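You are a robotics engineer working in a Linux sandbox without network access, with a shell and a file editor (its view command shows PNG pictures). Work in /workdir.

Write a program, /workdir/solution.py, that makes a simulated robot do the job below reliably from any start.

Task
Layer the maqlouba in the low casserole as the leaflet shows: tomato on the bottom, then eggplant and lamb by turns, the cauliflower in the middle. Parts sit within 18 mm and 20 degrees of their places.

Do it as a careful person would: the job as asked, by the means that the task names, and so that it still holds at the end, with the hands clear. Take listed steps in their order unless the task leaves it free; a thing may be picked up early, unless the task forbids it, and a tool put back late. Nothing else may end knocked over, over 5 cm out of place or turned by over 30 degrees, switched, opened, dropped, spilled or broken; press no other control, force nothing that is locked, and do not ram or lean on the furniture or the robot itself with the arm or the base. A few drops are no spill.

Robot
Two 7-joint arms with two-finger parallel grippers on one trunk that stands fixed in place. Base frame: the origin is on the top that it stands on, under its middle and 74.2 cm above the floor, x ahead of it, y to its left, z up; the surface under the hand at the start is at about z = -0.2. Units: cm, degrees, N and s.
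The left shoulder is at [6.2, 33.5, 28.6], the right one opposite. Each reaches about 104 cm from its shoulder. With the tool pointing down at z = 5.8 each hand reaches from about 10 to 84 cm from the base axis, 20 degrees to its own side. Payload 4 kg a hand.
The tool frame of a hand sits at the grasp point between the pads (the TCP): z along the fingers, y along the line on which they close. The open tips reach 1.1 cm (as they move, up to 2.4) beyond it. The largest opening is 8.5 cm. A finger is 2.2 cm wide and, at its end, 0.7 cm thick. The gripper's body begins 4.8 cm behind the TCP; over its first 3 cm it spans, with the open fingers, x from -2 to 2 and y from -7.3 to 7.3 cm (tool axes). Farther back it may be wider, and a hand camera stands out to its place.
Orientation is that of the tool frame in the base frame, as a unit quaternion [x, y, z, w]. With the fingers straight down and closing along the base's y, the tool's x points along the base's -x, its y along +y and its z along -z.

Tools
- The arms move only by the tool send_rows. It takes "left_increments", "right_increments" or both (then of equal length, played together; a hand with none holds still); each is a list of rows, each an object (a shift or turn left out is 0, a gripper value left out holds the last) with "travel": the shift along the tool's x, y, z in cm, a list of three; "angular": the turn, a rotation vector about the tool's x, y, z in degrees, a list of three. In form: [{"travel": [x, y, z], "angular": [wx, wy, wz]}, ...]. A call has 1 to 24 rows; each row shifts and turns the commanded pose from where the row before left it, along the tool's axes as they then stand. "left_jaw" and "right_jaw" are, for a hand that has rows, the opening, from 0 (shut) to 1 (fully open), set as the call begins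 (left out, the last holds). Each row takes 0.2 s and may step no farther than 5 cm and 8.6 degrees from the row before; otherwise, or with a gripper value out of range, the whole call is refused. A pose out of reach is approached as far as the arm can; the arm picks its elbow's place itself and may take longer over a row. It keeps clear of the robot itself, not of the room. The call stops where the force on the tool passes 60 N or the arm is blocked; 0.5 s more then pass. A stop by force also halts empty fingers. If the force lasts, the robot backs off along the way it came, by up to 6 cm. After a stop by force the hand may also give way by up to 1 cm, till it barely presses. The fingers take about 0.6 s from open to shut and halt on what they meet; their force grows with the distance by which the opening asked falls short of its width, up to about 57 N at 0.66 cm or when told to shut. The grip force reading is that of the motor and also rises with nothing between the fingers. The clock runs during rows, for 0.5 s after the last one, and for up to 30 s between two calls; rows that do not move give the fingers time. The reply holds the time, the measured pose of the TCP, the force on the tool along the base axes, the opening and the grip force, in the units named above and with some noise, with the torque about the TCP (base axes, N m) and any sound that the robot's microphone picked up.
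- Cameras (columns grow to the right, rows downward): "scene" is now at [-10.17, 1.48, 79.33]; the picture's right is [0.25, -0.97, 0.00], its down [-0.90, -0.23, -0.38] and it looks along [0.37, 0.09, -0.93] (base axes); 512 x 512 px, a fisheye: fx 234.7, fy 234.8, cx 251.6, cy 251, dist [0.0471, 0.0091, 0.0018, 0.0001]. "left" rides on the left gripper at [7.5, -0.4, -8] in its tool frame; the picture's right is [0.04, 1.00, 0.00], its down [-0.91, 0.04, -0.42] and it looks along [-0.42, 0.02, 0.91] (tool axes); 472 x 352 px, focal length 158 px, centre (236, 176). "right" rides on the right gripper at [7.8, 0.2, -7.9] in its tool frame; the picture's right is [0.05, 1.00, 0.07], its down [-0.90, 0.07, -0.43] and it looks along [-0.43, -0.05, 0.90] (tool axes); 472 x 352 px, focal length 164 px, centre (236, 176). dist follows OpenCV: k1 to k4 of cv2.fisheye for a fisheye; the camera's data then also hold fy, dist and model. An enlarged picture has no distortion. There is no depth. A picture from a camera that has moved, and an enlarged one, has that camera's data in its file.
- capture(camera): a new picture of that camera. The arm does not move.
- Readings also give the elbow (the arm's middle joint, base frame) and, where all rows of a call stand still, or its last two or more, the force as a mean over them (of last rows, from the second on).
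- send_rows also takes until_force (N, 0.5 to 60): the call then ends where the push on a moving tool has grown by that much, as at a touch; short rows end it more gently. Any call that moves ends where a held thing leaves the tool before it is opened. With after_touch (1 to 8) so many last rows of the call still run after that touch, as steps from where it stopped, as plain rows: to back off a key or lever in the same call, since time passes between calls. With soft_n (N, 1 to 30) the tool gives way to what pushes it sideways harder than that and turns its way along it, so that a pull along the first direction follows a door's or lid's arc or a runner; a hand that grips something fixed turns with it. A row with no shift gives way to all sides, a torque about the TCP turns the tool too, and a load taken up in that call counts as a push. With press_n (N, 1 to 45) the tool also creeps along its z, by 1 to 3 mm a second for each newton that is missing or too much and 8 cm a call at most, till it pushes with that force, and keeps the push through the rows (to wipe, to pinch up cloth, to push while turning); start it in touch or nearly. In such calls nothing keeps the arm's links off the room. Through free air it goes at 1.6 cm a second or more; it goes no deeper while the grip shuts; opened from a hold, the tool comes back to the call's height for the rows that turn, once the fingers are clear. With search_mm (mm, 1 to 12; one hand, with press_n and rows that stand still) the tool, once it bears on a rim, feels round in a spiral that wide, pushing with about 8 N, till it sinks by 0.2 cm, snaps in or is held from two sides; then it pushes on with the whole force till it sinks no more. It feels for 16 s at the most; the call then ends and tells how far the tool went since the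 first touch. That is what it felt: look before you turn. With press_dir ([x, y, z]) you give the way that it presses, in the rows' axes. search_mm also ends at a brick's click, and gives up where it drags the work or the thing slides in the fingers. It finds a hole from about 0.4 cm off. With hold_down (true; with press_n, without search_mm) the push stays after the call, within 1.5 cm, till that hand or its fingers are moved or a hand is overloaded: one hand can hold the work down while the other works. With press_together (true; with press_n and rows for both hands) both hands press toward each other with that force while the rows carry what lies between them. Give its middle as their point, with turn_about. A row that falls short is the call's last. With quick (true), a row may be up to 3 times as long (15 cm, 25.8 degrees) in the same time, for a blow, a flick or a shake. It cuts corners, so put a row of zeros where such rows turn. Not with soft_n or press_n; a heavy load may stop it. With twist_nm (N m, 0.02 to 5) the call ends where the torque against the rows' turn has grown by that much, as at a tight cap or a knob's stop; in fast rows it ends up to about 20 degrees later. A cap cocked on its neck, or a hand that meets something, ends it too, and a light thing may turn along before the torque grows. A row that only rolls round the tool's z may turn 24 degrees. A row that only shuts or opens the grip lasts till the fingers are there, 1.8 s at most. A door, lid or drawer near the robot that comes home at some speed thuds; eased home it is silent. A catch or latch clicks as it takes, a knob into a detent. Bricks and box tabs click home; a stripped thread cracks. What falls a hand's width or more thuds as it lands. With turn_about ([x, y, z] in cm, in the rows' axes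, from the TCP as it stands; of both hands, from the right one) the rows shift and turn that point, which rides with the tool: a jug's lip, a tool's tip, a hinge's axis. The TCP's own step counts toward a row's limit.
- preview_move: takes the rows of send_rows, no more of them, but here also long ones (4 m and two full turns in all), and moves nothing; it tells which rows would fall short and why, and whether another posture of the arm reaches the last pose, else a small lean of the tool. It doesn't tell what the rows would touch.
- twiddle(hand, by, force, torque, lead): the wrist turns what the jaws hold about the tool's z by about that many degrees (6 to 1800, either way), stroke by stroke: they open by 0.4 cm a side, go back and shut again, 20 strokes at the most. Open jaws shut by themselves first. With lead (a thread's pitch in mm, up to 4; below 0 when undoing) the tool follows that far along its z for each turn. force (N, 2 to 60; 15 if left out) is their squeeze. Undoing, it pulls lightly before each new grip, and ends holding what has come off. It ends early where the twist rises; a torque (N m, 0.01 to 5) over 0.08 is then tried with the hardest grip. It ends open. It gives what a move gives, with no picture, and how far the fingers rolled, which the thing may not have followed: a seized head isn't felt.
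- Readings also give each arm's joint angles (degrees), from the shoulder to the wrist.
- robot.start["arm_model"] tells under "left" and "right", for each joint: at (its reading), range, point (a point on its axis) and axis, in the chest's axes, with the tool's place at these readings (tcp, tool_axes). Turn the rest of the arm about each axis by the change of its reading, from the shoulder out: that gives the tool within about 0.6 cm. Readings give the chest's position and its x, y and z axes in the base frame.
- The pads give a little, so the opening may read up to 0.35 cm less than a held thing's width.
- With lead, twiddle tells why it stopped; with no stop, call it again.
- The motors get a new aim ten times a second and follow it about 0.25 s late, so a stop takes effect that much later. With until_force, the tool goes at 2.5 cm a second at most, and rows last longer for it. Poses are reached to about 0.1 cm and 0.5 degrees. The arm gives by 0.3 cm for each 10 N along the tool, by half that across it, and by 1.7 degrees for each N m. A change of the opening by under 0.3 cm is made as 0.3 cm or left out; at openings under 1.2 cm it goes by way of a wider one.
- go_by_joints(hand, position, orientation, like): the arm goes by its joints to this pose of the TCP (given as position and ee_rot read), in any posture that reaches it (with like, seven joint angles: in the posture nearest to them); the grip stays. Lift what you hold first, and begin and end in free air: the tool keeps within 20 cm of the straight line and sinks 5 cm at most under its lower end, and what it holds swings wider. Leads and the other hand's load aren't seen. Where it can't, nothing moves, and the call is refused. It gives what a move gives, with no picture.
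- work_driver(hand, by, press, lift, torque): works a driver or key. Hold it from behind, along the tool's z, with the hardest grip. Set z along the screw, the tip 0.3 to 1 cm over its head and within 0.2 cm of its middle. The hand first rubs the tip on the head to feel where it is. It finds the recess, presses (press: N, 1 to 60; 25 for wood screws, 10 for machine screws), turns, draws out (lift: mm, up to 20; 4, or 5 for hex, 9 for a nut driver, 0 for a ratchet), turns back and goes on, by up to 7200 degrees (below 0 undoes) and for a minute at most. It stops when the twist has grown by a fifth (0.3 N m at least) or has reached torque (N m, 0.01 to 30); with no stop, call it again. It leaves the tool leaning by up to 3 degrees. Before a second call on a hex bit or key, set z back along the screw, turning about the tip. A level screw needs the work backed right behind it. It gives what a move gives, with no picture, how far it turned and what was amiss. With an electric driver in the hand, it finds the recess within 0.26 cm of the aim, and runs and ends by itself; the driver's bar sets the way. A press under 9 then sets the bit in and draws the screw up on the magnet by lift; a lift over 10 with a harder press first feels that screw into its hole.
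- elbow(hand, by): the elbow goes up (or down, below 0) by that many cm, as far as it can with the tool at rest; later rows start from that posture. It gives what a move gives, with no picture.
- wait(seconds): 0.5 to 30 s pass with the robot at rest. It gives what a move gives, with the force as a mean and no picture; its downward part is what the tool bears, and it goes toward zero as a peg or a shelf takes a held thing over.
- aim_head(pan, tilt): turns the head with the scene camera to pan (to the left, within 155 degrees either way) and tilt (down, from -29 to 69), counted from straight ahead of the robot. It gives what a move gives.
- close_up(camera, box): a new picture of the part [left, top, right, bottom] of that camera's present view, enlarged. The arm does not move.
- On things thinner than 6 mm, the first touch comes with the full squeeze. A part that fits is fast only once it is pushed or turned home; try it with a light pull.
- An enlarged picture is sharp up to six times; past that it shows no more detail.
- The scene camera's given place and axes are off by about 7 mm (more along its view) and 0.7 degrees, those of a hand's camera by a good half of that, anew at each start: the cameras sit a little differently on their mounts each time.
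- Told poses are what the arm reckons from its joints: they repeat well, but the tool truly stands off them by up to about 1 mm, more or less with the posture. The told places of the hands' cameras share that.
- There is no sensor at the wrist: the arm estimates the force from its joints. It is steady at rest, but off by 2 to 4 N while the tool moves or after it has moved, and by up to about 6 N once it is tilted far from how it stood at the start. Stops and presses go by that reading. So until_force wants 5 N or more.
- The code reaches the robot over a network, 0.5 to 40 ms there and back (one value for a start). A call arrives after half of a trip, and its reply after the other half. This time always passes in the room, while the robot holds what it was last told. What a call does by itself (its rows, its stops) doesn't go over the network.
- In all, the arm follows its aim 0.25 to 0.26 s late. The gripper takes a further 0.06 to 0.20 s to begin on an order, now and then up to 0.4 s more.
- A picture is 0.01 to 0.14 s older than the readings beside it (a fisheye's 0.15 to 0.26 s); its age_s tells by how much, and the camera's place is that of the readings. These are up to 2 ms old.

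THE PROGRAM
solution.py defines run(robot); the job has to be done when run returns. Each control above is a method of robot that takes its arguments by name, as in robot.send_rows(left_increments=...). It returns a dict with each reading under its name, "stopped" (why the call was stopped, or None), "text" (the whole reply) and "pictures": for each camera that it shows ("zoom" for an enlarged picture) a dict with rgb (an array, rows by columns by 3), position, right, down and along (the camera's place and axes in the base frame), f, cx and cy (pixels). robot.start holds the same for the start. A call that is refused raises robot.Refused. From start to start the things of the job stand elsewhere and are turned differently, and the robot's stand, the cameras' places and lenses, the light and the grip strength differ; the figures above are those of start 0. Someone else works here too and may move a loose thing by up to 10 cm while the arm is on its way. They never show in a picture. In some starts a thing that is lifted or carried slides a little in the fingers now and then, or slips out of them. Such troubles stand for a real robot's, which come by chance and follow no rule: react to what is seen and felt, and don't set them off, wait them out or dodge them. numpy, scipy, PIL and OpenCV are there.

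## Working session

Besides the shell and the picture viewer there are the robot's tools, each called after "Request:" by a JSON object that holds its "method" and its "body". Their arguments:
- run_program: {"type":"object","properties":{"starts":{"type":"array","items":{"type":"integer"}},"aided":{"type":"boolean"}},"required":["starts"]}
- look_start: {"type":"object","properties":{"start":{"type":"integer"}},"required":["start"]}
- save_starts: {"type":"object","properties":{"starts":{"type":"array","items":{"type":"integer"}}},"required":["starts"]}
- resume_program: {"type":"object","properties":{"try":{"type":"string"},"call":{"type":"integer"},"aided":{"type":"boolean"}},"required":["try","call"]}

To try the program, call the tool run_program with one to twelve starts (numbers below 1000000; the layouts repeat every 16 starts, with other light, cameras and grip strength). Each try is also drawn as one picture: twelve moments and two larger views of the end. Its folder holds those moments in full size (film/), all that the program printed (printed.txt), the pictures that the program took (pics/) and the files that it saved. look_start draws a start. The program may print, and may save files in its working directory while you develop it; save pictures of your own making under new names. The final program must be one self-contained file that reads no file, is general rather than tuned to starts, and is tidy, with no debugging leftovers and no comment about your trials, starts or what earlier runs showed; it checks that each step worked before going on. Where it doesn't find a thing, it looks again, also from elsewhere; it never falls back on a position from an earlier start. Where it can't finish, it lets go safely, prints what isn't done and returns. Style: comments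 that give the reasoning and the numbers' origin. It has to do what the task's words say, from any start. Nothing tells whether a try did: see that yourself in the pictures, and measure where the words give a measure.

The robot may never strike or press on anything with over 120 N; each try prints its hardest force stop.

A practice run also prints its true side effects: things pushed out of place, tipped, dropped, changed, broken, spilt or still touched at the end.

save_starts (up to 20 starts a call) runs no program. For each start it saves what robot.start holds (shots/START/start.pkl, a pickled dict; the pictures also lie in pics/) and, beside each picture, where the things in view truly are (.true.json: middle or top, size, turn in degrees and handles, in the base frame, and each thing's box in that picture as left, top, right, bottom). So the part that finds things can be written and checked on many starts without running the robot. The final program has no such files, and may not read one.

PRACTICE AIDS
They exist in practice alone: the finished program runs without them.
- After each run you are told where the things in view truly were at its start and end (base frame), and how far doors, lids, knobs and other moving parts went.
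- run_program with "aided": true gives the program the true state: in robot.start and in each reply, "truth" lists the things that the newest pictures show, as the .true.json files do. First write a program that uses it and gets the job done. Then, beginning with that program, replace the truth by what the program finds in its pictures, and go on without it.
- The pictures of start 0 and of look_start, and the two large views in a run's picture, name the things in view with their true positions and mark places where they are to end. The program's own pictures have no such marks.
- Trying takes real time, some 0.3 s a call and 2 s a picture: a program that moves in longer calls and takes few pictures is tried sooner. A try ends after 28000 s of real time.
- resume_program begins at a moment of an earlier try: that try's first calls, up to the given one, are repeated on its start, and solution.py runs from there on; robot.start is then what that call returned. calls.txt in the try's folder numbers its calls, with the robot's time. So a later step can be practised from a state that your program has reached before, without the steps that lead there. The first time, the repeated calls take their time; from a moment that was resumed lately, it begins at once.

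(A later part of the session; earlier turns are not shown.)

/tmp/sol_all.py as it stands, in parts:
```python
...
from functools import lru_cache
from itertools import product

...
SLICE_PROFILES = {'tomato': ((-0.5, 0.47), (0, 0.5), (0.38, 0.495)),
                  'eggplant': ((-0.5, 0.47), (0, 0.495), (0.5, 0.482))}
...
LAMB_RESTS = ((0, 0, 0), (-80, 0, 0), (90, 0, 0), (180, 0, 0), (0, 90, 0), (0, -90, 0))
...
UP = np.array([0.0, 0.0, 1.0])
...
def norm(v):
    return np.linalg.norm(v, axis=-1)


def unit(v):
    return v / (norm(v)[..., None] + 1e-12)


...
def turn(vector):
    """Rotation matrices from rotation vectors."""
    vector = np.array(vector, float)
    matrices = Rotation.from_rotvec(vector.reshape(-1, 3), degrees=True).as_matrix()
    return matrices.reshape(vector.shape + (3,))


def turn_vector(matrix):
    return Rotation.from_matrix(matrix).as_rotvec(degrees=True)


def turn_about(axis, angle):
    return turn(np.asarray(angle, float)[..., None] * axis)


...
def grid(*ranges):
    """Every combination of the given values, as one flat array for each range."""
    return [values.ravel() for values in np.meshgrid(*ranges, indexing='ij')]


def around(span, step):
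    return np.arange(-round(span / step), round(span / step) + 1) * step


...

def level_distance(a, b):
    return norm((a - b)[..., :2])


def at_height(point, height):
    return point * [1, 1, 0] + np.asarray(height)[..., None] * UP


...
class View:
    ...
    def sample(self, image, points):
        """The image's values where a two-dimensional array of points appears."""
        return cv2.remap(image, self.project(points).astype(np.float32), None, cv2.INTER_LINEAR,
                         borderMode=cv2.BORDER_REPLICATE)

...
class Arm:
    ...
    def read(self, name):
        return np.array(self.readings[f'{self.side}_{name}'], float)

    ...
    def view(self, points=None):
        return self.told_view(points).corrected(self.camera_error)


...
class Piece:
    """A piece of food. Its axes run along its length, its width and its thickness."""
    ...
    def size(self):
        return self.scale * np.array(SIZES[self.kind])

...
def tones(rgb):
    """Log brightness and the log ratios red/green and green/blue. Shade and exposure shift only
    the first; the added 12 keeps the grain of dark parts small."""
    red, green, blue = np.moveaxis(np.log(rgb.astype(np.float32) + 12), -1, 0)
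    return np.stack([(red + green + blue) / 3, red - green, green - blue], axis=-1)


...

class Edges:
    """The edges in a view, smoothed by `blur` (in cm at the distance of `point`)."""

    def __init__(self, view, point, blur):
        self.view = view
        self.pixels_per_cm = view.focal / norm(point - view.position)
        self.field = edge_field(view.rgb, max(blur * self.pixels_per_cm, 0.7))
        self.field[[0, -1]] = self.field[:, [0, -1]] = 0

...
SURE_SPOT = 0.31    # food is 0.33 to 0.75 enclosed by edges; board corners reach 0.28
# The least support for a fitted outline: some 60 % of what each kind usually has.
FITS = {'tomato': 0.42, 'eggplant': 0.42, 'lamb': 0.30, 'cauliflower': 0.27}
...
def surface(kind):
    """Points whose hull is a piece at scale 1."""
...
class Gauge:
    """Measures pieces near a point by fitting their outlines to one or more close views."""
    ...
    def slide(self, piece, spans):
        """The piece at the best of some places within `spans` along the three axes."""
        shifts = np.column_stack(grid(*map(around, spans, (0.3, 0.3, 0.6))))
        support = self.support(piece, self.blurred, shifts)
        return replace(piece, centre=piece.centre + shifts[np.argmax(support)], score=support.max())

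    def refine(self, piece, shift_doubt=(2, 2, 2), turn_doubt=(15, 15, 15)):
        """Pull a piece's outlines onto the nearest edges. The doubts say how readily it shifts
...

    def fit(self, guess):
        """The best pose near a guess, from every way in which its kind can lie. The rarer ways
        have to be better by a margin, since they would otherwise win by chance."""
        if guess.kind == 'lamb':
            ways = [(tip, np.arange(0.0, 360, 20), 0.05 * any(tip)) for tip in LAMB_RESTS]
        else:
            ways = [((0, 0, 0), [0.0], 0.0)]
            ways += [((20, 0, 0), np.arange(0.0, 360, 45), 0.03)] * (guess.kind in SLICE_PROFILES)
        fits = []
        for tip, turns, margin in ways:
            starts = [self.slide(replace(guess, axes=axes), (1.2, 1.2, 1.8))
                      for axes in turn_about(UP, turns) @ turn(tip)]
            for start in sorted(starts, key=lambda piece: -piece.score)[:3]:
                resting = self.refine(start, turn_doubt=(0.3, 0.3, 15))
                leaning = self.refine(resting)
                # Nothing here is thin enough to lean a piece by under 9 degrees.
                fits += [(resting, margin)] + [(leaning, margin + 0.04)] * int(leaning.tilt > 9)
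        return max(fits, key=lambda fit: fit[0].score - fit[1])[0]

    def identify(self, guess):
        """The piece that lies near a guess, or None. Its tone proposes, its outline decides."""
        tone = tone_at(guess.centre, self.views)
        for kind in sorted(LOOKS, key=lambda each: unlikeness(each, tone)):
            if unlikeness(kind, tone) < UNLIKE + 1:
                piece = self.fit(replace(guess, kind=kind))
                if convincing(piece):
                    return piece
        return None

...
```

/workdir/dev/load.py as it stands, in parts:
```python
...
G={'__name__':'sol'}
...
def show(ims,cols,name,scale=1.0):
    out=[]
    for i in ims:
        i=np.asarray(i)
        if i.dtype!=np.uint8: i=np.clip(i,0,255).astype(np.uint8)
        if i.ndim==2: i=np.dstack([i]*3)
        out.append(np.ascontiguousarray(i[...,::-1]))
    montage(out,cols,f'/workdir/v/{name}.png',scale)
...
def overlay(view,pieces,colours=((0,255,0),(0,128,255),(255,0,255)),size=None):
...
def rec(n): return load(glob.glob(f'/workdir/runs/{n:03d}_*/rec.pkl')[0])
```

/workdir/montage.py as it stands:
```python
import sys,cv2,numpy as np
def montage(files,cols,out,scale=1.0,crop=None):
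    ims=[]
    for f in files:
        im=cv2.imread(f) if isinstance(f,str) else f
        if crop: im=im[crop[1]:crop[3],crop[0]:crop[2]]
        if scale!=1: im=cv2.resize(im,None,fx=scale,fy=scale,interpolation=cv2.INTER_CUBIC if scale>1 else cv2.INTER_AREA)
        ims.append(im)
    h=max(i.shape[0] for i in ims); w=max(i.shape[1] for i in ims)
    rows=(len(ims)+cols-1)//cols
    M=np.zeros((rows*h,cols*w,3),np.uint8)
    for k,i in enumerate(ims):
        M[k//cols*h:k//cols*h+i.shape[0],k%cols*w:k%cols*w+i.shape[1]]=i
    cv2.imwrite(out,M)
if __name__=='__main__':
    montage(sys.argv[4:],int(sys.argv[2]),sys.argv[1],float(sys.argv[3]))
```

View /workdir/v/tilt.png

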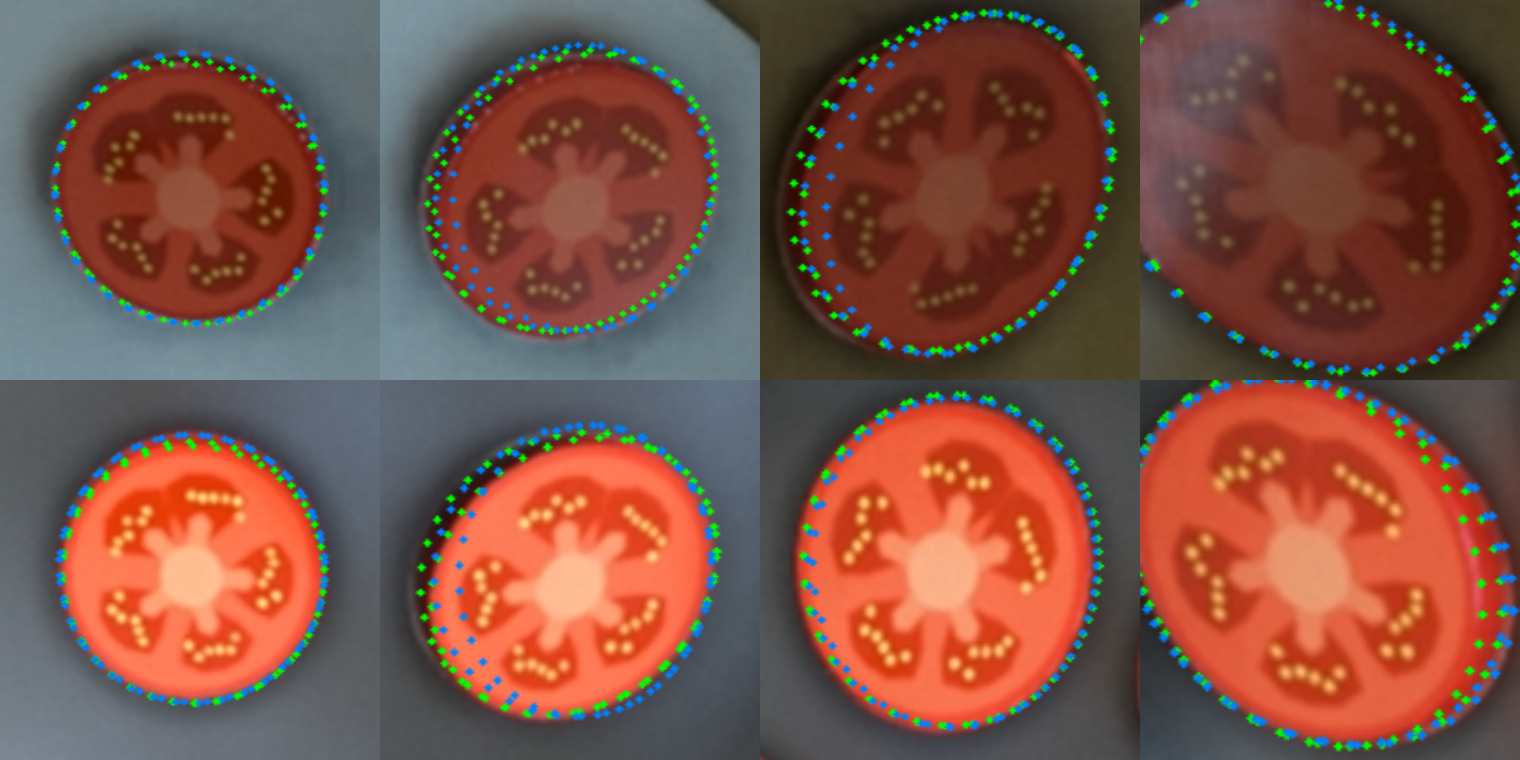

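```bash
cd /workdir && awk '($2>558 && $2<573)||($2>678 && $2<692)||($2>750&&$2<763)' runs/015_start3/calls.txt | tr '\n' ';'; cat > dev/t_face.py <<'E'
import sys,time; sys.path.insert(0,'dev')
from load import *
from t_fit import cases
def pattern(view,ppc):
    t=tones(view.rgb); t=t[...,0]
    d=cv2.GaussianBlur(t,(0,0),0.06*ppc)-cv2.GaussianBlur(t,(0,0),0.2*ppc)
    return d/np.sqrt(cv2.GaussianBlur(d*d,(0,0),0.4*ppc)+0.003**2)
def face(G,piece):
    x,y=grid(around(2.2,0.15),around(2.2,0.15))
    disc=np.column_stack([x,y,0*x+piece.size[2]/2])[np.hypot(x,y)<0.39*piece.size[0]]
    P=[pattern(e.view,e.pixels_per_cm) for e in G.sharp]
    toward=unit(np.mean([v.position for v in G.views],0)-piece.centre)
    for s,t in ((1.4,36),(0.3,9),(0.08,2.4)):
        rise,a,b=grid(around(s,s/7),around(t,t/4),around(t,t/4))
        axes=turn(np.column_stack([a,b,0*a]))@piece.axes
        c=piece.centre+rise[:,None]*toward
        pts=c[:,None]+disc@np.swapaxes(axes,1,2)
        n=len(P)
        ag=(norm(sum(unit(v.sample(p,pts)) for v,p in zip(G.views,P)))**2-n)/(n*n-n)
        i=np.argmax(ag); piece=replace(piece,centre=c[i],axes=axes[i])
    return piece,ag[i]
C=[(n,kind,c,t,vs,pot) for n,kind,c,t,vs,pot,aim in cases if kind in SLICE_PROFILES]
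for r in rec(15):
    if r[0]=='inspect' and r[1][2] is not None: vs,p,pot=r[1][0],r[1][2],r[1][3]
    elif r[0]=='review' and len(C)<95 and r[1][3][0][-1].kind!='lamb': vs,p,pot=r[1][1][:2],r[1][3][0][-1],r[1][4]
    else: continue
    if p.kind=='lamb': continue
    t=min([t for t in r[2] if t['name'].startswith(p.kind)],key=lambda t:norm(p.centre-t['centre']))
    C.append(('r15',p.kind,np.array(t['centre']),t,vs,pot))
R={k:[] for k in SLICE_PROFILES}
rng=np.random.default_rng(0)
for n,kind,c,t,vs,pot in C:
    t0=time.time()
    g=Piece(kind,pot.scale,at_height(c+rng.normal(0,.3,3),pot.table+2)); G=Gauge(vs,g.centre)
    p=G.slide(g,(1.2,1.2,1.8)); p,a=face(G,p); p=G.refine(p,(2,2,.01),(.1,.1,.1))
    e=[*(p.centre-c),p.tilt-t['tilt'],p.score,a,time.time()-t0]; R[kind].append(e)
    if norm(p.centre-c)>.25 or abs(e[3])>3 or a<.6 or t['tilt']>3: print(n,kind,c,t['tilt'],np.array(e))
for k,e in R.items():
    e=np.array(e); print(k,len(e),'\n med',np.median(e,0),'\n sd',e.std(0),'\n min',e.min(0),'\n max',e.max(0))
E
python dev/t_face.py
```

```text
312 558.6 s send_rows;313 558.7 s close_up;314 561.2 s send_rows;315 561.3 s close_up;316 567.3 s send_rows;317 568.4 s send_rows;318 568.4 s close_up;381 679.5 s send_rows;382 679.5 s close_up;383 684.6 s send_rows;384 685.8 s send_rows;385 685.8 s close_up;386 690.6 s send_rows;387 691.8 s send_rows;415 751.2 s send_rows;416 751.2 s close_up;417 756.0 s send_rows;418 757.0 s send_rows;419 757.0 s close_up;420 761.8 s send_rows;421 762.9 s send_rows;10 tomato [ 79.3 -52.2   1.2] 22 [ 0.08 -0.08 -0.01 -0.74  0.62  0.76  0.26]
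10 tomato [20.3 -2.5  1.6] 0 [ 0.08 -0.01  0.09  2.91  0.67  0.49  0.26]
10 eggplant [ 70.1 -30.8   1.7] 0 [ 0.08  0.02 -0.01  0.85  0.59  0.52  0.28]
9 eggplant [11.6 -2.   0.8] 17 [ 0.06 -0.03 -0.08 -0.08  0.77  0.91  0.34]
9 eggplant [37.1 15.   0.7] 16 [ 0.05 -0.09  0.01 -1.43  0.72  0.83  0.35]
9 tomato [  0.5 -43.2  -0.2] 0 [-0.02 -0.   -0.08  2.02  0.67  0.48  0.28]
9 tomato [ 16.5 -39.7   0.9] 0 [-0.09 -0.08 -0.03  2.55  0.66  0.36  0.28]
9 tomato [ 37.2 -53.1   0.9] 0 [-0.1  -0.03 -0.04  2.55  0.67  0.37  0.29]
9 tomato [ 34.  -62.5   0.9] 0 [-0.13  0.09  0.24  0.59  0.65  0.38  0.3 ]
9 tomato [ 45.  -54.9   0.9] 0 [ 0.14 -0.01 -0.01  0.6   0.72  0.56  0.33]
9 eggplant [9.5 8.1 0.5] 11 [ 0.1  -0.05 -0.04  0.25  0.71  0.68  0.37]
20 tomato [ 21.5 -60.    0. ] 0 [-0.02  0.02  0.09  1.04  0.65  0.52  0.3 ]
20 tomato [ 41.3 -50.5   0.7] 15 [ 0.21 -0.01 -0.14 -0.82  0.7   0.69  0.31]
29 tomato [ 17.6 -59.4   0.9] 29 [-0.11  0.    0.01 -0.38  0.65  0.91  0.28]
53 tomato [26.2 28.6  1.4] 0 [0.17 0.   0.09 0.85 0.61 0.42 0.3 ]
53 tomato [ 20.1 -34.7   1.4] 0 [ 0.03 -0.03  0.06  0.83  0.63  0.47  0.3 ]
53 tomato [ 27.  -37.6   1.4] 0 [0.06 0.05 0.04 4.   0.6  0.38 0.31]
53 tomato [ 45.8 -34.3   1. ] 17 [0.09 0.04 0.04 0.42 0.53 0.49 0.3 ]
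53 tomato [ 27.8 -46.6   1.4] 0 [ 0.06 -0.03  0.05  0.62  0.51  0.29  0.29]
53 eggplant [ 34.5 -26.4   1.6] 0 [ 0.09  0.04 -0.04  2.3   0.66  0.58  0.33]
53 tomato [ 13.8 -49.9   0.2] 0 [-0.04  0.02  0.03  1.32  0.57  0.57  0.3 ]
58 eggplant [  8.6 -12.9   0.5] 0 [-0.1   0.05 -0.25  1.35  0.59  0.35  0.28]
58 tomato [ 79.3 -52.2   1.2] 22 [ 0.    0.03 -0.09 -0.73  0.71  0.96  0.26]
r15 tomato [ 47.6 -29.1   0.8] 0 [ 0.11  0.11  0.28 50.82  0.25  0.23  0.29]
r15 tomato [ 47.2 -29.8   0.8] 0 [ 0.09  0.1  -0.26 36.12  0.36  0.18  0.32]
r15 tomato [36.4 -4.6  0.2] 0 [-0.24  0.08  0.01  1.19  0.63  0.29  0.3 ]
r15 tomato [36.4 -4.6  0.2] 0 [-0.21  0.04  0.    1.6   0.64  0.34  0.3 ]
r15 tomato [ 44.2 -41.9   0.8] 0 [-0.01  0.04 -0.02  2.79  0.62  0.27  0.29]
r15 tomato [35.7  3.   0.2] 0 [ 0.12  0.01  0.52 32.57  0.42  0.21  0.28]
r15 tomato [ 15.6 -17.3  -0.3] 0 [0.06 0.04 0.26 0.   0.65 0.86 0.29]
r15 tomato [ 37.3 -25.9   0.8] 0 [-0.07  0.05 -0.02  2.25  0.64  0.31  0.29]
r15 tomato [30.2 -1.1  0.2] 0 [-0.04 -0.16 -0.09  1.34  0.61  0.3   0.29]
r15 tomato [ 33.6 -39.9   0.8] 0 [-0.    0.09  0.    1.19  0.73  0.49  0.29]
r15 tomato [42.4 -0.5  0.2] 0 [ 0.1   0.16 -0.09  1.06  0.6   0.28  0.29]
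r15 tomato [ 23.7 -53.9  -0.3] 0 [-0.43 -0.22 -1.01 48.99  0.28  0.19  0.29]
r15 tomato [31.5 -7.9  0.2] 0 [-0.07  0.07 -0.02  2.33  0.7   0.37  0.28]
r15 tomato [ 29.4 -31.6   0.8] 0 [-0.05  0.06 -0.04  1.33  0.68  0.33  0.28]
r15 eggplant [18.3 19.8  1.1] 0 [-0.   -0.01  0.01  2.31  0.63  0.5   0.34]
tomato 71 
 med [ 0.   -0.   -0.03  0.6   0.7   0.76  0.29] 
 sd [0.1  0.06 0.16 9.77 0.12 0.26 0.02] 
 min [-0.43 -0.22 -1.01 -0.82  0.25  0.18  0.24] 
 max [ 0.21  0.16  0.52 50.82  0.87  0.98  0.33]
eggplant 28 
 med [ 0.05 -0.01 -0.04  0.59  0.72  0.85  0.33] 
 sd [0.06 0.05 0.09 0.79 0.07 0.16 0.02] 
 min [-0.1  -0.15 -0.25 -1.43  0.57  0.35  0.28] 
 max [0.15 0.06 0.17 2.32 0.81 0.98 0.37]
```

```bash
cd /workdir && python - <<'E'
s=open('dev/t_face.py').read()
a=s.index('def face'); b=s.index('C=[(n,kind')
s=s[:a]+'''from itertools import combinations
def crossing(starts, directions):
    across = [np.eye(3) - np.outer(d, d) for d in unit(np.array(directions))]
    return np.linalg.solve(sum(across), sum(a @ s for a, s in zip(across, starts)))
def face(G,piece):
    P=[pattern(e.view,e.pixels_per_cm) for e in G.sharp]
    x,y=np.meshgrid(around(2.6,0.04),around(2.6,0.04)); sq=np.stack([x,y,0*x],-1); m=26
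    def match(i,j,top,axes):
        pts=top+sq@axes.T
        r=cv2.matchTemplate(G.views[j].sample(P[j],pts),G.views[i].sample(P[i],pts[m:-m,m:-m]),cv2.TM_CCORR_NORMED)
        _,v,_,(c,rw)=cv2.minMaxLoc(r)
        other=top+axes@[c-m,rw-m,0]*0.04
        cams=np.array([G.views[i].position,G.views[j].position])
        return v,crossing(cams,[top,other]-cams),axes
    best=[]
    for i,j in combinations(range(len(P)),2):
        top,axes=piece.centre+piece.size[2]/2*UP,np.eye(3)
        for span,step in ((30,10),(8,4),(2,1)):
            v,top,axes=max((match(i,j,top,turn([a,b,0])@axes) for a,b in product(around(span,step),repeat=2)),key=lambda r:r[0])
        best.append((v,top,axes))
    v,top,axes=max(best,key=lambda r:r[0])
    return replace(piece,centre=top-piece.size[2]/2*axes[:,2],axes=axes),v
'''+s[b:]
open('dev/t_face.py','w').write(s)
E
python dev/t_face.py; sed -n 110,175p src/d_see.py
```

```text
10 tomato [ 79.3 -52.2   1.2] 22 [ 0.03 -0.1   0.09 -0.63  0.7   0.91  0.28]
9 eggplant [11.6 -2.   0.8] 17 [ 0.09 -0.07  0.06  0.01  0.62  0.97  0.28]
9 eggplant [37.1 15.   0.7] 16 [ 0.04 -0.11  0.11 -0.96  0.59  0.96  0.3 ]
9 eggplant [9.5 8.1 0.5] 11 [ 0.11 -0.06  0.04  1.04  0.65  0.95  0.28]
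20 tomato [ 41.3 -50.5   0.7] 15 [ 0.21 -0.01 -0.14  0.1   0.68  0.92  0.29]
29 tomato [ 17.6 -59.4   0.9] 29 [-0.12  0.04  0.17  0.01  0.75  0.93  0.27]
53 tomato [ 45.8 -34.3   1. ] 17 [0.08 0.03 0.14 0.11 0.55 0.96 0.27]
58 eggplant [  8.6 -12.9   0.5] 0 [-0.09  0.03 -0.25  0.01  0.54  0.98  0.27]
58 tomato [ 79.3 -52.2   1.2] 22 [-0.04  0.02  0.   -0.63  0.76  0.95  0.28]
r15 tomato [36.4 -4.6  0.2] 0 [-0.25  0.08  0.01  0.02  0.66  0.98  0.26]
r15 tomato [36.4 -4.6  0.2] 0 [-0.25  0.07 -0.03  1.01  0.66  0.98  0.27]
r15 tomato [ 15.6 -17.3  -0.3] 0 [0.06 0.04 0.29 0.   0.63 0.97 0.28]
tomato 71 
 med [-0.    0.01 -0.02  0.01  0.7   0.95  0.28] 
 sd [0.09 0.06 0.09 0.42 0.09 0.05 0.01] 
 min [-0.25 -0.12 -0.16 -0.63  0.5   0.63  0.26] 
 max [0.21 0.14 0.29 1.02 0.87 0.98 0.3 ]
eggplant 28 
 med [ 0.04 -0.   -0.02  0.01  0.72  0.96  0.28] 
 sd [0.06 0.05 0.1  0.49 0.08 0.03 0.01] 
 min [-0.09 -0.15 -0.25 -0.96  0.54  0.85  0.27] 
 max [0.16 0.06 0.18 1.39 0.81 0.98 0.32]
    sheet = Leaflet(np.zeros(3), 0.0).on_sheet(
        *polyline(corners * [LEAFLET_WIDTH, LEAFLET_LENGTH], 10).T)
    backward, back, left = grid(around(70, 2), np.arange(12, 28, 0.6), around(12, 0.6))
    axes = turn_about(UP, backward)
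    feet = [*pot.rim[:2], pot.table] + back[:, None] * axes[..., 0] + left[:, None] * axes[..., 1]
    support = Edges(view, pot.rim, 0.4).support(feet[:, None] + sheet @ np.swapaxes(axes, 1, 2))
    return Leaflet(feet[np.argmax(support)], backward[np.argmax(support)]), support.max()


def fit_rim(views, pot, height_doubt, camera_doubt):
    """Fit the rim, and with it the error of the camera's mounting, to views from one hand.

    The doubts say by how much the rim's height and the mounting (cm and degrees) may be off.
    """
    marks = []
    for view in views:
        seen, support = find_rim(view, pot, 12, 0.08)
        if support < RIM_SEEN:
            raise Setback("the casserole's rim isn't seen")
        edges = Edges(view, seen.rim, 0.04)
        for radius in (RIM_RADIUS, RIM_RADIUS - RIM_WIDTH):
            pixels, _, strength = edges.snap(circle(seen.rim, seen.scale * radius, 90), 0.25)
            marks.append((view, radius, pixels, strength))

    def misfit(values):
        error, rim, scale = values[:6], values[6:9], values[9]
        parts = [error / camera_doubt, [(rim[2] - pot.rim[2]) / height_doubt]]
        for view, radius, pixels, strength in marks:
            hits = view.corrected(error).on_level(pixels, rim[2])
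            parts.append(softened((norm(hits - rim) - scale * radius) / 0.05) * strength)
        return np.concatenate(parts)

    fit = least_squares(misfit, [*np.zeros(6), *seen.rim, pot.scale])
    # Edges lie about 0.03 cm from a good fit, which is a misfit of 0.4.
    if np.median(np.abs(fit.fun[7:]).reshape(len(views), -1), axis=1).max() > 0.95:
        raise Setback("the views of the casserole don't agree")
    error, pot = fit.x[:6], replace(pot, rim=fit.x[6:9], scale=fit.x[9])
    pot.far_handle = find_far_handle([view.corrected(error) for view in views], pot, pot.far_handle)
    return pot, error
```

```bash
cd /workdir && cat > solution.py <<'E'
import numpy as np
def run(robot):
    s='left'; t=[robot.start['time']]
    def f(r):
        return f"{r[s+'_gripper_width']}/{r[s+'_finger_force']}"+('!' if r['stopped'] else '')
    def jaw(w): return f"{w:.2f}:"+f(robot.send_rows(left_increments=[{'travel':[0,0,0]}],left_jaw=max(w,0)/8.5))
    w0=robot.start['left_gripper_width']-1.83
    for d in (0.1,0.2,0.3,0.4,0.5,0.7,0.9,1.2,1.6,2.2):
        jaw(w0+.3); a=jaw(w0-d); jaw(w0+.3); print(d,a,' then ',jaw(w0-.2))
    jaw(w0+1)
E
```

```text
(no output)
```

Request:
{"method": "resume_program", "body": {"try": "015_start3", "call": 386}}

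```text
start 3: the program ran to its end; ended at 732 s after 41 calls; force stops 0; side effects: lamb chunk1 broken; the hand isn't clear of lamb chunk1; picture: runs/018_start3/film.png
truly, at the start (base frame, cm): low casserole middle [36.1, -4.3, 3.3], turned -85.0 degrees; tomato slice middle [30.0, -31.3, 0.8], turned -176.0 degrees; tomato slice middle [15.6, -17.5, -0.3], turned -151.0 degrees; tomato slice middle [45.2, -41.1, 0.8], turned 158.0 degrees; tomato slice middle [37.7, -25.4, 0.8], turned -134.0 degrees; tomato slice middle [23.7, -53.9, -0.3], turned 178.0 degrees; tomato slice middle [47.6, -29.1, 0.8], turned 64.0 degrees; tomato slice middle [34.3, -39.4, 0.8], turned 31.0 degrees; eggplant slice middle [18.3, 19.8, 1.1], turned -176.0 degrees; lamb chunk middle [35.7, 18.0, 1.9], turned 61.0 degrees; eggplant slice middle [26.4, 33.0, -0.1], turned 82.0 degrees; lamb chunk middle [47.8, 30.7, 0.7], turned -166.0 degrees; eggplant slice middle [40.4, 30.1, 1.1], turned -129.0 degrees; lamb chunk middle [29.2, 22.9, 1.9], turned 10.0 degrees; cauliflower floret middle [29.5, 13.5, 2.0], turned 61.0 degrees; leaflet middle [64.1, -7.9, 12.4], turned -84.0 degrees
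truly, at the end (base frame, cm): low casserole middle [36.1, -4.3, 3.3], turned -85.0 degrees; tomato slice middle [36.5, -10.3, 0.2], turned -52.0 degrees; tomato slice middle [42.6, -7.2, 0.2], turned -148.0 degrees; tomato slice middle [35.7, 3.0, 0.2], turned 177.0 degrees; tomato slice middle [30.2, -1.1, 0.2], turned -85.0 degrees; tomato slice middle [31.3, -7.9, 0.2], turned 171.0 degrees; tomato slice middle [36.4, -4.6, 0.2], turned 7.0 degrees; tomato slice middle [42.4, -0.4, 0.2], turned 6.0 degrees; eggplant slice middle [32.2, 0.9, 1.6], turned -168.0 degrees; lamb chunk middle [35.7, 18.0, 1.9], turned 61.0 degrees; eggplant slice middle [33.6, -9.9, 1.6], turned 162.0 degrees; lamb chunk middle [48.0, 30.5, 0.7], turned -167.0 degrees; eggplant slice middle [42.8, -3.9, 1.6], turned -125.0 degrees; lamb chunk middle [29.2, 22.9, 1.9], turned 10.0 degrees; cauliflower floret middle [29.5, 13.5, 2.0], turned 61.0 degrees; small serving board middle [32.9, 20.2, -0.3], turned -73.0 degrees
0.1 3.70:3.8/2.5  then  3.60:3.6/0.0!
0.2 3.60:3.6/0.2  then  3.60:3.6/0.1
0.3 3.50:3.51/0.8  then  3.60:3.6/0.1
0.4 3.40:3.48/2.0  then  3.60:3.65/0.1
0.5 3.30:3.31/28.7  then  3.60:3.57/0.1
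0.7 3.10:3.25/5.9  then  3.60:3.57/0.0
0.9 2.90:3.16/12.5  then  3.60:3.57/0.1
1.2 2.60:3.13/24.9  then  3.60:3.6/0.1
1.6 2.20:2.99/36.8  then  3.60:3.65/0.1
2.2 1.60:2.64/49.5  then  3.60:3.65/0.1
```

```bash
cd /workdir && cat > solution.py <<'E'
import numpy as np, pickle
def run(robot):
    s='right'; t=[robot.start['time']]; P=[]
    def f(r):
        d=r['time']-t[0]; t[0]=r['time']
        return f"{r[s+'_gripper_width']}/{r[s+'_finger_force']}/z{r[s+'_position'][2]}"+('!' if r['stopped'] else '')
    def jaw(w): return robot.send_rows(right_increments=[{'travel':[0,0,0]}],right_jaw=w/8.5)
    def pic(): P.append(robot.close_up(camera=s,box=[136,150,336,300])['pictures']['zoom']['rgb'])
    for up in (0,0.25):
        robot.send_rows(right_increments=[{'travel':[0,0,-up]}],right_jaw=7.2/8.5)
        n=0; o=[]
        for i in range(24):
            jaw(7.2); r=jaw(4.82); o.append(f(r))
            if (r[s+'_finger_force']>10 or (n==0 and r[s+'_gripper_width']<4.8)) and len(P)<12:
                n+=1
                for k in range(3): pic()
                o.append('['+' '.join(f(robot.wait(seconds=0.5)) for k in range(3))+']'); pic()
        print(up,' '.join(o)); jaw(7.2)
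    pickle.dump(P,open('p.pkl','wb'))
E
```

```text
(no output)
```

Request:
{"method": "resume_program", "body": {"try": "015_start3", "call": 98}}

```text
start 3: the program ran to its end; ended at 309 s after 121 calls; force stops 0; side effects: the hand isn't clear of tomato slice2; picture: runs/019_start3/film.png
truly, at the start (base frame, cm): low casserole middle [36.1, -4.3, 3.3], turned -85.0 degrees; tomato slice middle [30.0, -31.3, 0.8], turned -176.0 degrees; tomato slice middle [15.6, -17.5, -0.3], turned -151.0 degrees; tomato slice middle [45.2, -41.1, 0.8], turned 158.0 degrees; tomato slice middle [37.7, -25.4, 0.8], turned -134.0 degrees; tomato slice middle [23.7, -53.9, -0.3], turned 178.0 degrees; tomato slice middle [47.6, -29.1, 0.8], turned 64.0 degrees; tomato slice middle [34.3, -39.4, 0.8], turned 31.0 degrees; eggplant slice middle [18.3, 19.8, 1.1], turned -176.0 degrees; lamb chunk middle [35.7, 18.0, 1.9], turned 61.0 degrees; eggplant slice middle [26.4, 33.0, -0.1], turned 82.0 degrees; lamb chunk middle [47.8, 30.7, 0.7], turned -166.0 degrees; eggplant slice middle [40.4, 30.1, 1.1], turned -129.0 degrees; lamb chunk middle [29.2, 22.9, 1.9], turned 10.0 degrees; cauliflower floret middle [29.5, 13.5, 2.0], turned 61.0 degrees; leaflet middle [64.1, -7.9, 12.4], turned -84.0 degrees
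truly, at the end (base frame, cm): low casserole middle [36.1, -4.3, 3.3], turned -85.0 degrees; tomato slice middle [29.4, -31.6, 0.8], turned -177.0 degrees; tomato slice middle [15.6, -17.5, -0.3], turned -151.0 degrees; tomato slice middle [44.5, -41.9, 0.8], turned 162.0 degrees; tomato slice middle [37.3, -25.9, 0.8], turned -136.0 degrees; tomato slice middle [23.7, -53.9, -0.3], turned 178.0 degrees; tomato slice middle [36.4, -4.6, 0.2], turned 7.0 degrees; tomato slice middle [33.6, -39.9, 0.8], turned 29.0 degrees; eggplant slice middle [18.3, 19.8, 1.1], turned -176.0 degrees; lamb chunk middle [35.7, 18.0, 1.9], turned 61.0 degrees; eggplant slice middle [26.4, 33.0, -0.1], turned 82.0 degrees; lamb chunk middle [47.8, 30.7, 0.7], turned -166.0 degrees; eggplant slice middle [40.4, 30.1, 1.1], turned -129.0 degrees; lamb chunk middle [29.2, 22.9, 1.9], turned 10.0 degrees; cauliflower floret middle [29.5, 13.5, 2.0], turned 61.0 degrees; white cutting board middle [37.2, -34.0, -0.3], turned -88.0 degrees
0 4.93/3.8/z2.46 4.73/32.1/z2.46 [4.87/2.8/z2.37 4.87/2.2/z2.37 4.87/2.5/z2.37] 5.08/11.5/z2.4! [4.76/4.1/z2.46 4.76/3.6/z2.46 4.76/3.6/z2.46] 4.93/2.2/z2.49 4.76/3.1/z2.45 4.87/2.8/z2.46 5.19/0.0/z2.43! 4.87/3.4/z2.41! 4.93/2.3/z2.46 4.81/4.3/z2.53 4.93/2.0/z2.46 4.76/6.9/z2.52 4.87/2.3/z2.47 5.19/0.1/z2.4 4.93/2.2/z2.44 4.87/2.2/z2.48 4.93/2.4/z2.51 4.73/4.0/z2.47 4.87/2.8/z2.49 4.87/3.4/z2.43! 4.93/2.6/z2.46 4.76/4.6/z2.52 4.87/2.4/z2.45 4.64/5.0/z2.5
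0.25 4.87/2.8/z2.68 4.93/2.4/z2.72 4.76/4.9/z2.75 [4.76/5.0/z2.75 4.76/4.6/z2.75 4.76/4.9/z2.75] 4.87/2.3/z2.7 4.73/4.2/z2.76 4.87/3.0/z2.67 5.16/1.9/z2.67 4.73/3.8/z2.73 4.87/2.8/z2.67 4.87/3.3/z2.7! 4.93/1.7/z2.75 4.73/5.7/z2.8 4.87/2.3/z2.74 4.93/2.2/z2.77 4.84/2.6/z2.82 4.87/2.0/z2.75 4.73/4.0/z2.79 4.87/2.1/z2.74 5.77/0.1/z2.68 4.87/2.0/z2.82 4.93/1.8/z2.75 4.84/2.2/z2.77 4.87/2.1/z2.8 4.73/3.6/z2.77
```

```bash
cd /workdir && cat > solution.py <<'E'
import numpy as np
def run(robot):
    s='left'
    def f(r): return f"{r[s+'_gripper_width']}/{r[s+'_finger_force']}"+('!' if r['stopped'] else '')
    def jaw(w): return robot.send_rows(left_increments=[{'travel':[0,0,0]}],left_jaw=max(w,0)/8.5)
    w0=5.84
    jaw(w0+.6); o=[]; A=[]
    for i in range(70):
        jaw(w0+.2); r=jaw(w0-.2); A.append((r[s+'_gripper_width'],r[s+'_finger_force']))
        if r['stopped'] or not 2<A[-1][1]<5.5: o.append(f'{i}:'+f(r)+'>'+f(robot.wait(seconds=.5)))
    print(np.median(A,0),np.unique(np.array(A)[:,0],return_counts=True),' '.join(o[:25]))
    for d in (0.3,0.4,0.5,0.6,0.7,0.8,0.9,1.0,1.2):
        jaw(w0+.2); jaw(w0-d); a=f(robot.wait(seconds=.5)); jaw(w0+.2); jaw(w0-.2); print(d,a,'then',f(robot.wait(seconds=.5)),end='; ')
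    jaw(w0+1)
E
```

```text
(no output)
```

Request:
{"method": "resume_program", "body": {"try": "015_start3", "call": 319}}

```text
start 3: the program ran to its end; ended at 829 s after 231 calls; force stops 0; side effects: the hand isn't clear of eggplant slice2; eggplant slice0 was dropped, not set down; picture: runs/020_start3/film.png
truly, at the start (base frame, cm): low casserole middle [36.1, -4.3, 3.3], turned -85.0 degrees; tomato slice middle [30.0, -31.3, 0.8], turned -176.0 degrees; tomato slice middle [15.6, -17.5, -0.3], turned -151.0 degrees; tomato slice middle [45.2, -41.1, 0.8], turned 158.0 degrees; tomato slice middle [37.7, -25.4, 0.8], turned -134.0 degrees; tomato slice middle [23.7, -53.9, -0.3], turned 178.0 degrees; tomato slice middle [47.6, -29.1, 0.8], turned 64.0 degrees; tomato slice middle [34.3, -39.4, 0.8], turned 31.0 degrees; eggplant slice middle [18.3, 19.8, 1.1], turned -176.0 degrees; lamb chunk middle [35.7, 18.0, 1.9], turned 61.0 degrees; eggplant slice middle [26.4, 33.0, -0.1], turned 82.0 degrees; lamb chunk middle [47.8, 30.7, 0.7], turned -166.0 degrees; eggplant slice middle [40.4, 30.1, 1.1], turned -129.0 degrees; lamb chunk middle [29.2, 22.9, 1.9], turned 10.0 degrees; cauliflower floret middle [29.5, 13.5, 2.0], turned 61.0 degrees; leaflet middle [64.1, -7.9, 12.4], turned -84.0 degrees
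truly, at the end (base frame, cm): low casserole middle [36.1, -4.3, 3.3], turned -85.0 degrees; tomato slice middle [36.5, -10.3, 0.2], turned -52.0 degrees; tomato slice middle [42.6, -7.2, 0.2], turned -148.0 degrees; tomato slice middle [35.7, 3.0, 0.2], turned 177.0 degrees; tomato slice middle [30.2, -1.1, 0.2], turned -85.0 degrees; tomato slice middle [31.3, -7.9, 0.2], turned 171.0 degrees; tomato slice middle [36.4, -4.6, 0.2], turned 7.0 degrees; tomato slice middle [42.4, -0.4, 0.2], turned 6.0 degrees; eggplant slice middle [32.8, 0.7, 1.6], turned -178.0 degrees; lamb chunk middle [35.7, 18.0, 1.9], turned 61.0 degrees; eggplant slice middle [26.4, 33.0, -0.1], turned 82.0 degrees; lamb chunk middle [47.8, 30.7, 0.7], turned -166.0 degrees; eggplant slice middle [40.8, 30.0, 1.1], turned -127.0 degrees; lamb chunk middle [29.2, 22.9, 1.9], turned 10.0 degrees; cauliflower floret middle [29.5, 13.5, 2.0], turned 61.0 degrees; small serving board middle [32.9, 20.2, -0.3], turned -73.0 degrees
[5.71 3.35] (array([5.57, 5.6 , 5.63, 5.68, 5.71, 5.77, 5.8 , 5.97]), array([ 3,  6, 10,  4, 32, 13,  1,  1])) 1:5.63/15.5>5.68/1.1 8:5.8/2.2!>5.77/2.1 10:5.63/6.8>5.63/7.1 15:5.63/17.5>5.71/3.6 16:5.77/3.0!>5.77/2.7 18:5.77/2.0>5.77/2.9 20:5.63/17.4>5.71/3.0 21:5.6/15.1>5.77/2.1 23:5.6/6.2>5.63/6.8 28:5.77/5.7!>5.71/2.8 29:5.57/13.6>5.77/2.1 31:5.77/5.7!>5.71/3.4 32:5.57/13.4>5.77/2.3 34:5.77/5.7!>5.71/3.1 35:5.71/1.6>5.77/2.4 37:5.71/1.9>5.77/2.6 40:5.63/6.2>5.63/5.8 41:5.6/8.0>5.6/7.6 43:5.63/6.1>5.63/5.4 44:5.77/5.6!>5.71/2.8 45:5.63/15.5>5.68/3.3 49:5.63/6.1>5.63/6.7 50:5.68/1.5>5.68/3.5 51:5.71/1.8>5.71/2.5 52:5.63/6.6>5.63/5.7
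0.3 5.6/1.3 then 5.68/0.0; 0.4 5.39/7.4 then 5.68/0.0; 0.5 5.48/4.9 then 5.63/0.0; 0.6 5.39/7.4 then 5.68/0.1; 0.7 5.37/9.3 then 5.63/0.8; 0.8 5.31/13.4 then 5.63/0.1; 0.9 5.28/15.3 then 5.63/0.8; 1.0 5.25/19.5 then 5.68/0.0; 1.2 5.13/26.9 then 5.63/0.1;
```

```bash
cd /workdir && python - <<'E'
import re
def sub(f,a,b,n=1):
    s=open(f).read(); assert s.count(a)>=1,(f,a); open(f,'w').write(s.replace(a,b) if n==0 else s.replace(a,b,n))
open('dev/ed.py','w').write('''def sub(f,a,b):
    f='/workdir/'+f if '/' in f else __import__('glob').glob(f'/workdir/src/{f}_*.py')[0]
    s=open(f).read(); assert s.count(a)==1,(f,s.count(a),a); open(f,'w').write(s.replace(a,b))
def between(f,a,b,new):
    f='/workdir/'+f if '/' in f else __import__('glob').glob(f'/workdir/src/{f}_*.py')[0]
    s=open(f).read(); assert s.count(a)==1,(f,s.count(a),a); i=s.index(a); j=s.index(b,i) if b else len(s); open(f,'w').write(s[:i]+new+s[j:])
''')
import sys; sys.path.insert(0,'dev')
from ed import *
sub('a',"from itertools import product","from itertools import combinations, product")
sub('a','''def level_distance(a, b):''','''def crossing(starts, directions):
    """The point nearest to some lines."""
    across = np.array([np.eye(3) - np.outer(each, each) for each in unit(directions)])
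    return np.linalg.solve(across.sum(axis=0), np.einsum('nij,nj->i', across, starts))


def level_distance(a, b):''')
sub('d','''class Edges:''','''def fine_pattern(edges):
    """A view's details of 0.1 to 0.5 cm, such as seeds, at one contrast in glare and shade."""
    def blur(image, length):
        return cv2.GaussianBlur(image, (0, 0), length * edges.pixels_per_cm)

    brightness = tones(edges.view.rgb)[..., 0]
    details = blur(brightness, 0.06) - blur(brightness, 0.2)
    return details / np.sqrt(blur(details ** 2, 0.4) + 1e-5)


class Edges:''')
between('e','    def fit(self, guess):','    def identify','''    def face(self, piece):
        """A slice at the height and tilt at which two views show the same pattern on its face,
        with their agreement as its score. This gives the tilt to a degree, which the outline
        doesn't, since a slice's dark side merges with its shadow."""
        cell, margin = 0.04, 26     # the middle 3.1 cm of one view may lie 1 cm off in the other
        x, y = np.meshgrid(around(2.6, cell), around(2.6, cell))
        square = np.stack([x, y, 0 * x], axis=-1)

        def match(pair, top, axes):
            first, second = (view.sample(pattern, top + square @ axes.T) for view, pattern in pair)
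            _, agreement, _, where = cv2.minMaxLoc(cv2.matchTemplate(
                second, first[margin:-margin, margin:-margin], cv2.TM_CCORR_NORMED))
            seen = top, top + axes[:, :2] @ (np.array(where) - margin) * cell
            cameras = np.array([view.position for view, _ in pair])
            return agreement, crossing(cameras, seen - cameras), axes

        found = []
        for pair in combinations([(edges.view, fine_pattern(edges)) for edges in self.sharp], 2):
            top, axes = piece.centre + piece.size[2] / 2 * UP, np.eye(3)
            for span, step in ((30, 10), (8, 4), (2, 1)):
                agreement, top, axes = max((match(pair, top, turn([*tilt, 0]) @ axes)
                                            for tilt in product(around(span, step), repeat=2)),
                                           key=lambda result: result[0])
            found.append(replace(piece, centre=top - piece.size[2] / 2 * axes[:, 2], axes=axes,
                                 score=agreement))
        return max(found, key=lambda each: each.score)

    def fit(self, guess):
        """The best pose near a guess."""
        def roughly(axes):
            return self.slide(replace(guess, axes=axes), (1.2, 1.2, 1.8))

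        if guess.kind == 'cauliflower':
            return self.refine(roughly(np.eye(3)))
        if guess.kind in SLICE_PROFILES:
            flat = roughly(np.eye(3))
            faced = self.face(flat)
            if faced.score > SAME_FACE:
                return self.refine(faced, (2, 2, 0.01), (0.1, 0.1, 0.1))
            return self.refine(flat, turn_doubt=(0.1, 0.1, 0.1))
        # A chunk may lie on any face, or lean. These rarer ways have to be better by a margin,
        # since they would otherwise win by chance.
        fits = []
        for tip in LAMB_RESTS:
            margin = 0.05 * any(tip)
            starts = map(roughly, turn_about(UP, np.arange(0.0, 360, 20)) @ turn(tip))
            for start in sorted(starts, key=lambda piece: -piece.score)[:3]:
                resting = self.refine(start, turn_doubt=(0.3, 0.3, 15))
                leaning = self.refine(resting)
                # Nothing here is thin enough to lean it by under 9 degrees.
                fits += [(resting, margin)] + [(leaning, margin + 0.04)] * int(leaning.tilt > 9)
        return max(fits, key=lambda fit: fit[0].score - fit[1])[0]

''')
sub('e','''# The least support for a fitted''','''SAME_FACE = 0.55    # two views of a face agree by 0.6 to 0.98, unrelated patches by up to 0.45
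# The least support for a fitted''')
E
cat > dev/t_hand.py <<'E'
import sys,time; sys.path.insert(0,'dev')
from load import *
R=rec(15); ims=[]
for i,r in enumerate(R):
    if r[0]=='hand' and R[i-1][0]=='near':
        (v,),h,_,pos,ax=r[1]
        ts=[t for t in r[2] if t['name'].startswith(h.kind) and t['centre'][2]>7]
        if not ts: continue
        tc=(np.array(ts[0]['centre'])-pos)@ax
        out=f'{h.kind[:4]} true d{tc-h.centre} '
        for k in (0,0.3):
            s=(4.93/5.42 if h.kind=='tomato' else 5.68/5.84); S=np.array([1+(1-s)*k,s,1+(1-s)*k])
            w=replace(v,position=h.centre+(v.position-h.centre)/S,axes=S[:,None]*v.axes)
            G=Gauge([w],h.centre)
            p=G.refine(G.slide(h,(1.5,0,0.6)),(1,.1,.15),(.3,3,.3))
            out+=f'| e{p.centre-tc} r{turn_vector(p.axes@h.axes.T)[1]:.0f} s{p.score:.2f} '
            if k==0: ims.append(overlay(w,[replace(h,centre=tc),p],size=380))
        print(out)
show(ims[:8],4,'hand')
E
python dev/t_hand.py
```

```text
toma true d[-0.02  0.13  0.02] | e[-0.02 -0.12 -0.05] r1 s0.56 | e[-0.06 -0.12 -0.01] r2 s0.64 
toma true d[-0.07 -0.01  0.32] | e[ 0.23 -0.13 -0.13] r-2 s0.64 | e[ 0.17 -0.14 -0.06] r-1 s0.65 
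toma true d[-0.16 -0.07  0.22] | e[ 0.01 -0.   -0.06] r-3 s0.73 | e[-0.01 -0.01  0.01] r-3 s0.73 
toma true d[ 0.03  0.06 -0.08] | e[-0.06 -0.15 -0.  ] r0 s0.65 | e[-0.06 -0.15  0.  ] r2 s0.65 
toma true d[-0.08 -0.07 -0.  ] | e[ 0.41  0.01 -0.56] r3 s0.49 | e[ 0.37 -0.   -0.49] r3 s0.49 
toma true d[-0.22 -0.13  0.36] | e[-0.94  0.09  0.24] r1 s0.32 | e[-0.95  0.09  0.26] r1 s0.32 
toma true d[-0.09 -0.02 -0.1 ] | e[ 0.03 -0.08  0.03] r0 s0.62 | e[ 0.07 -0.07  0.03] r1 s0.62 
eggp true d[-0.07  0.05  0.21] | e[ 0.08 -0.12 -0.07] r-0 s0.74 | e[ 0.07 -0.12 -0.05] r0 s0.75 
eggp true d[-0.03  0.05  0.1 ] | e[-0.02 -0.07 -0.11] r0 s0.72 | e[-0.03 -0.07 -0.09] r1 s0.72 
eggp true d[0.01 0.04 0.24] | e[-0.07 -0.12 -0.  ] r-0 s0.70 | e[-0.08 -0.12  0.01] r0 s0.71 
eggp true d[0.05 0.18 0.11] | e[-0.01 -0.16 -0.18] r1 s0.62 | e[-0.02 -0.16 -0.16] r1 s0.64 
eggp true d[ 0.1   0.11 -0.03] | e[-0.06 -0.11 -0.08] r0 s0.61 | e[-0.07 -0.11 -0.06] r1 s0.64 
eggp true d[0.11 0.06 0.08] | e[-0.05 -0.08 -0.12] r1 s0.60 | e[-0.07 -0.07 -0.1 ] r1 s0.62 
eggp true d[0.09 0.06 0.09] | e[ 0.02 -0.11 -0.14] r1 s0.62 | e[ 0.   -0.11 -0.12] r1 s0.64 
eggp true d[ 0.07  0.1  -0.02] | e[-0.02 -0.14 -0.11] r1 s0.68 | e[-0.04 -0.13 -0.09] r1 s0.69 
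eggp true d[-0.03  0.   -0.02] | e[-0.03 -0.17  0.1 ] r-0 s0.54 | e[-0.04 -0.17  0.11] r-0 s0.55 
eggp true d[-0.15 -0.04 -0.21] | e[ 0.27 -0.11 -0.13] r1 s0.47 | e[ 0.23 -0.12 -0.09] r1 s0.50 
eggp true d[ 0.08 -0.01 -0.04] | e[-0.13 -0.13  0.25] r-1 s0.48 | e[-0.13 -0.13  0.26] r-0 s0.49 
```

View /workdir/v/hand.png

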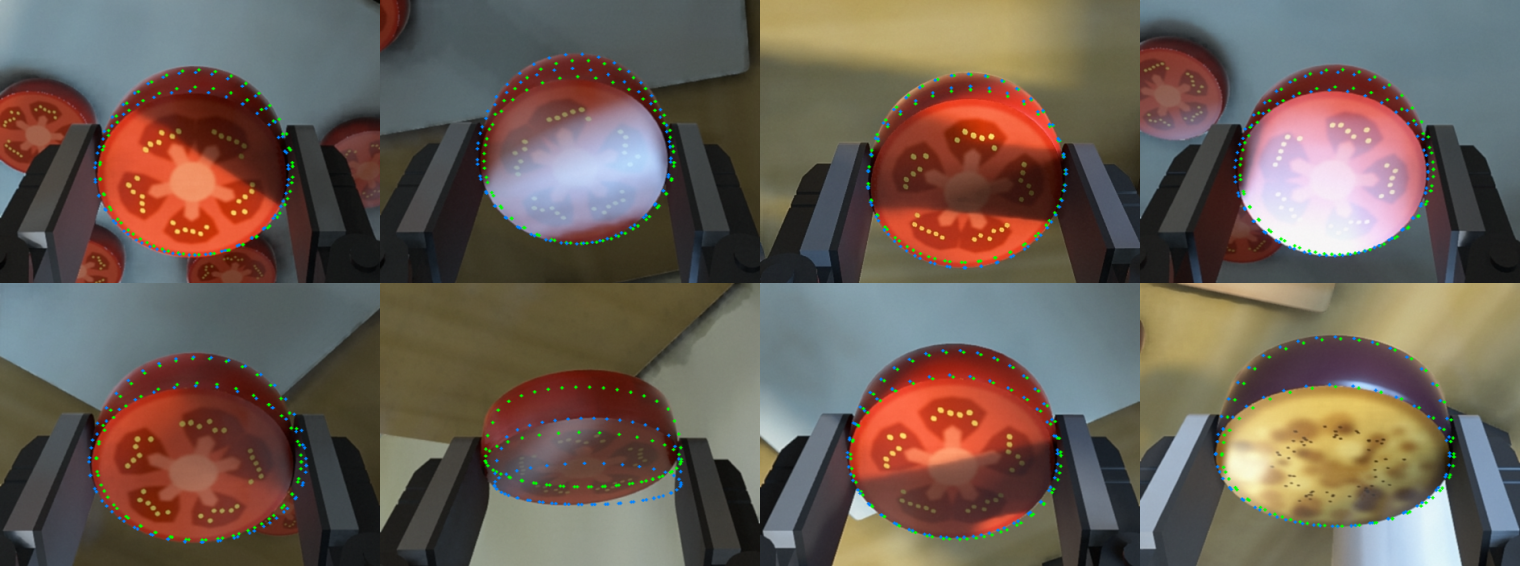

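```bash
cd /workdir && cat > dev/t_prof.py <<'E'
import sys,time; sys.path.insert(0,'dev')
from load import *
from t_fit import cases
R=rec(15); H=[]
for i,r in enumerate(R):
    if r[0]=='hand' and R[i-1][0]=='near':
        (v,),h,_,pos,ax=r[1]
        ts=[t for t in r[2] if t['name'].startswith('tomato') and t['centre'][2]>7]
        if ts: H.append((v,replace(h,centre=(np.array(ts[0]['centre'])-pos)@ax)))
T=[]
for n,kind,c,t,vs,pot,aim in cases:
    if kind=='tomato':
        G=Gauge(vs,c); T.append((G,G.face(Piece(kind,pot.scale,c))))
for prof in [((-0.5,0.47),(0,0.5),(0.38,0.495)),((-0.5,0.485),(0,0.5),(0.38,0.495)),((-0.5,0.5),(0,0.5),(0.38,0.495)),((-0.5,0.485),(0,0.5),(0.5,0.485)),((-0.5,0.47),(0,0.5),(0.5,0.47)),((-0.5,0.49),(0,0.5),(0.45,0.49)),((-0.5,0.48),(0,0.49),(0.45,0.485))]:
    SLICE_PROFILES['tomato']=prof; surface.cache_clear()
    o=f'{prof} table {np.mean([G.refine(p,(2,2,.01),(.1,.1,.1)).score for G,p in T]):.3f} hand'
    for kx,kz in ((0,0),(.3,.3),(.5,.5),(.3,1.5)):
        sc=[]
        for v,h in H:
            s=.91; S=np.array([1+(1-s)*kx,s,1+(1-s)*kz]); w=replace(v,position=h.centre+(v.position-h.centre)/S,axes=S[:,None]*v.axes)
            sc.append(Gauge([w],h.centre).refine(h,(1,.1,.15),(.3,3,.3)).score)
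        o+=f' {np.mean(sc):.3f}'
    print(o)
E
python dev/t_prof.py
```

```text
((-0.5, 0.47), (0, 0.5), (0.38, 0.495)) table 0.723 hand 0.615 0.614 0.625 0.625
((-0.5, 0.485), (0, 0.5), (0.38, 0.495)) table 0.713 hand 0.618 0.640 0.660 0.689
((-0.5, 0.5), (0, 0.5), (0.38, 0.495)) table 0.663 hand 0.674 0.709 0.688 0.704
((-0.5, 0.485), (0, 0.5), (0.5, 0.485)) table 0.673 hand 0.705 0.711 0.692 0.670
((-0.5, 0.47), (0, 0.5), (0.5, 0.47)) table 0.528 hand 0.680 0.673 0.649 0.654
((-0.5, 0.49), (0, 0.5), (0.45, 0.49)) table 0.679 hand 0.693 0.703 0.706 0.689
((-0.5, 0.48), (0, 0.49), (0.45, 0.485)) table 0.650 hand 0.662 0.703 0.701 0.702
```

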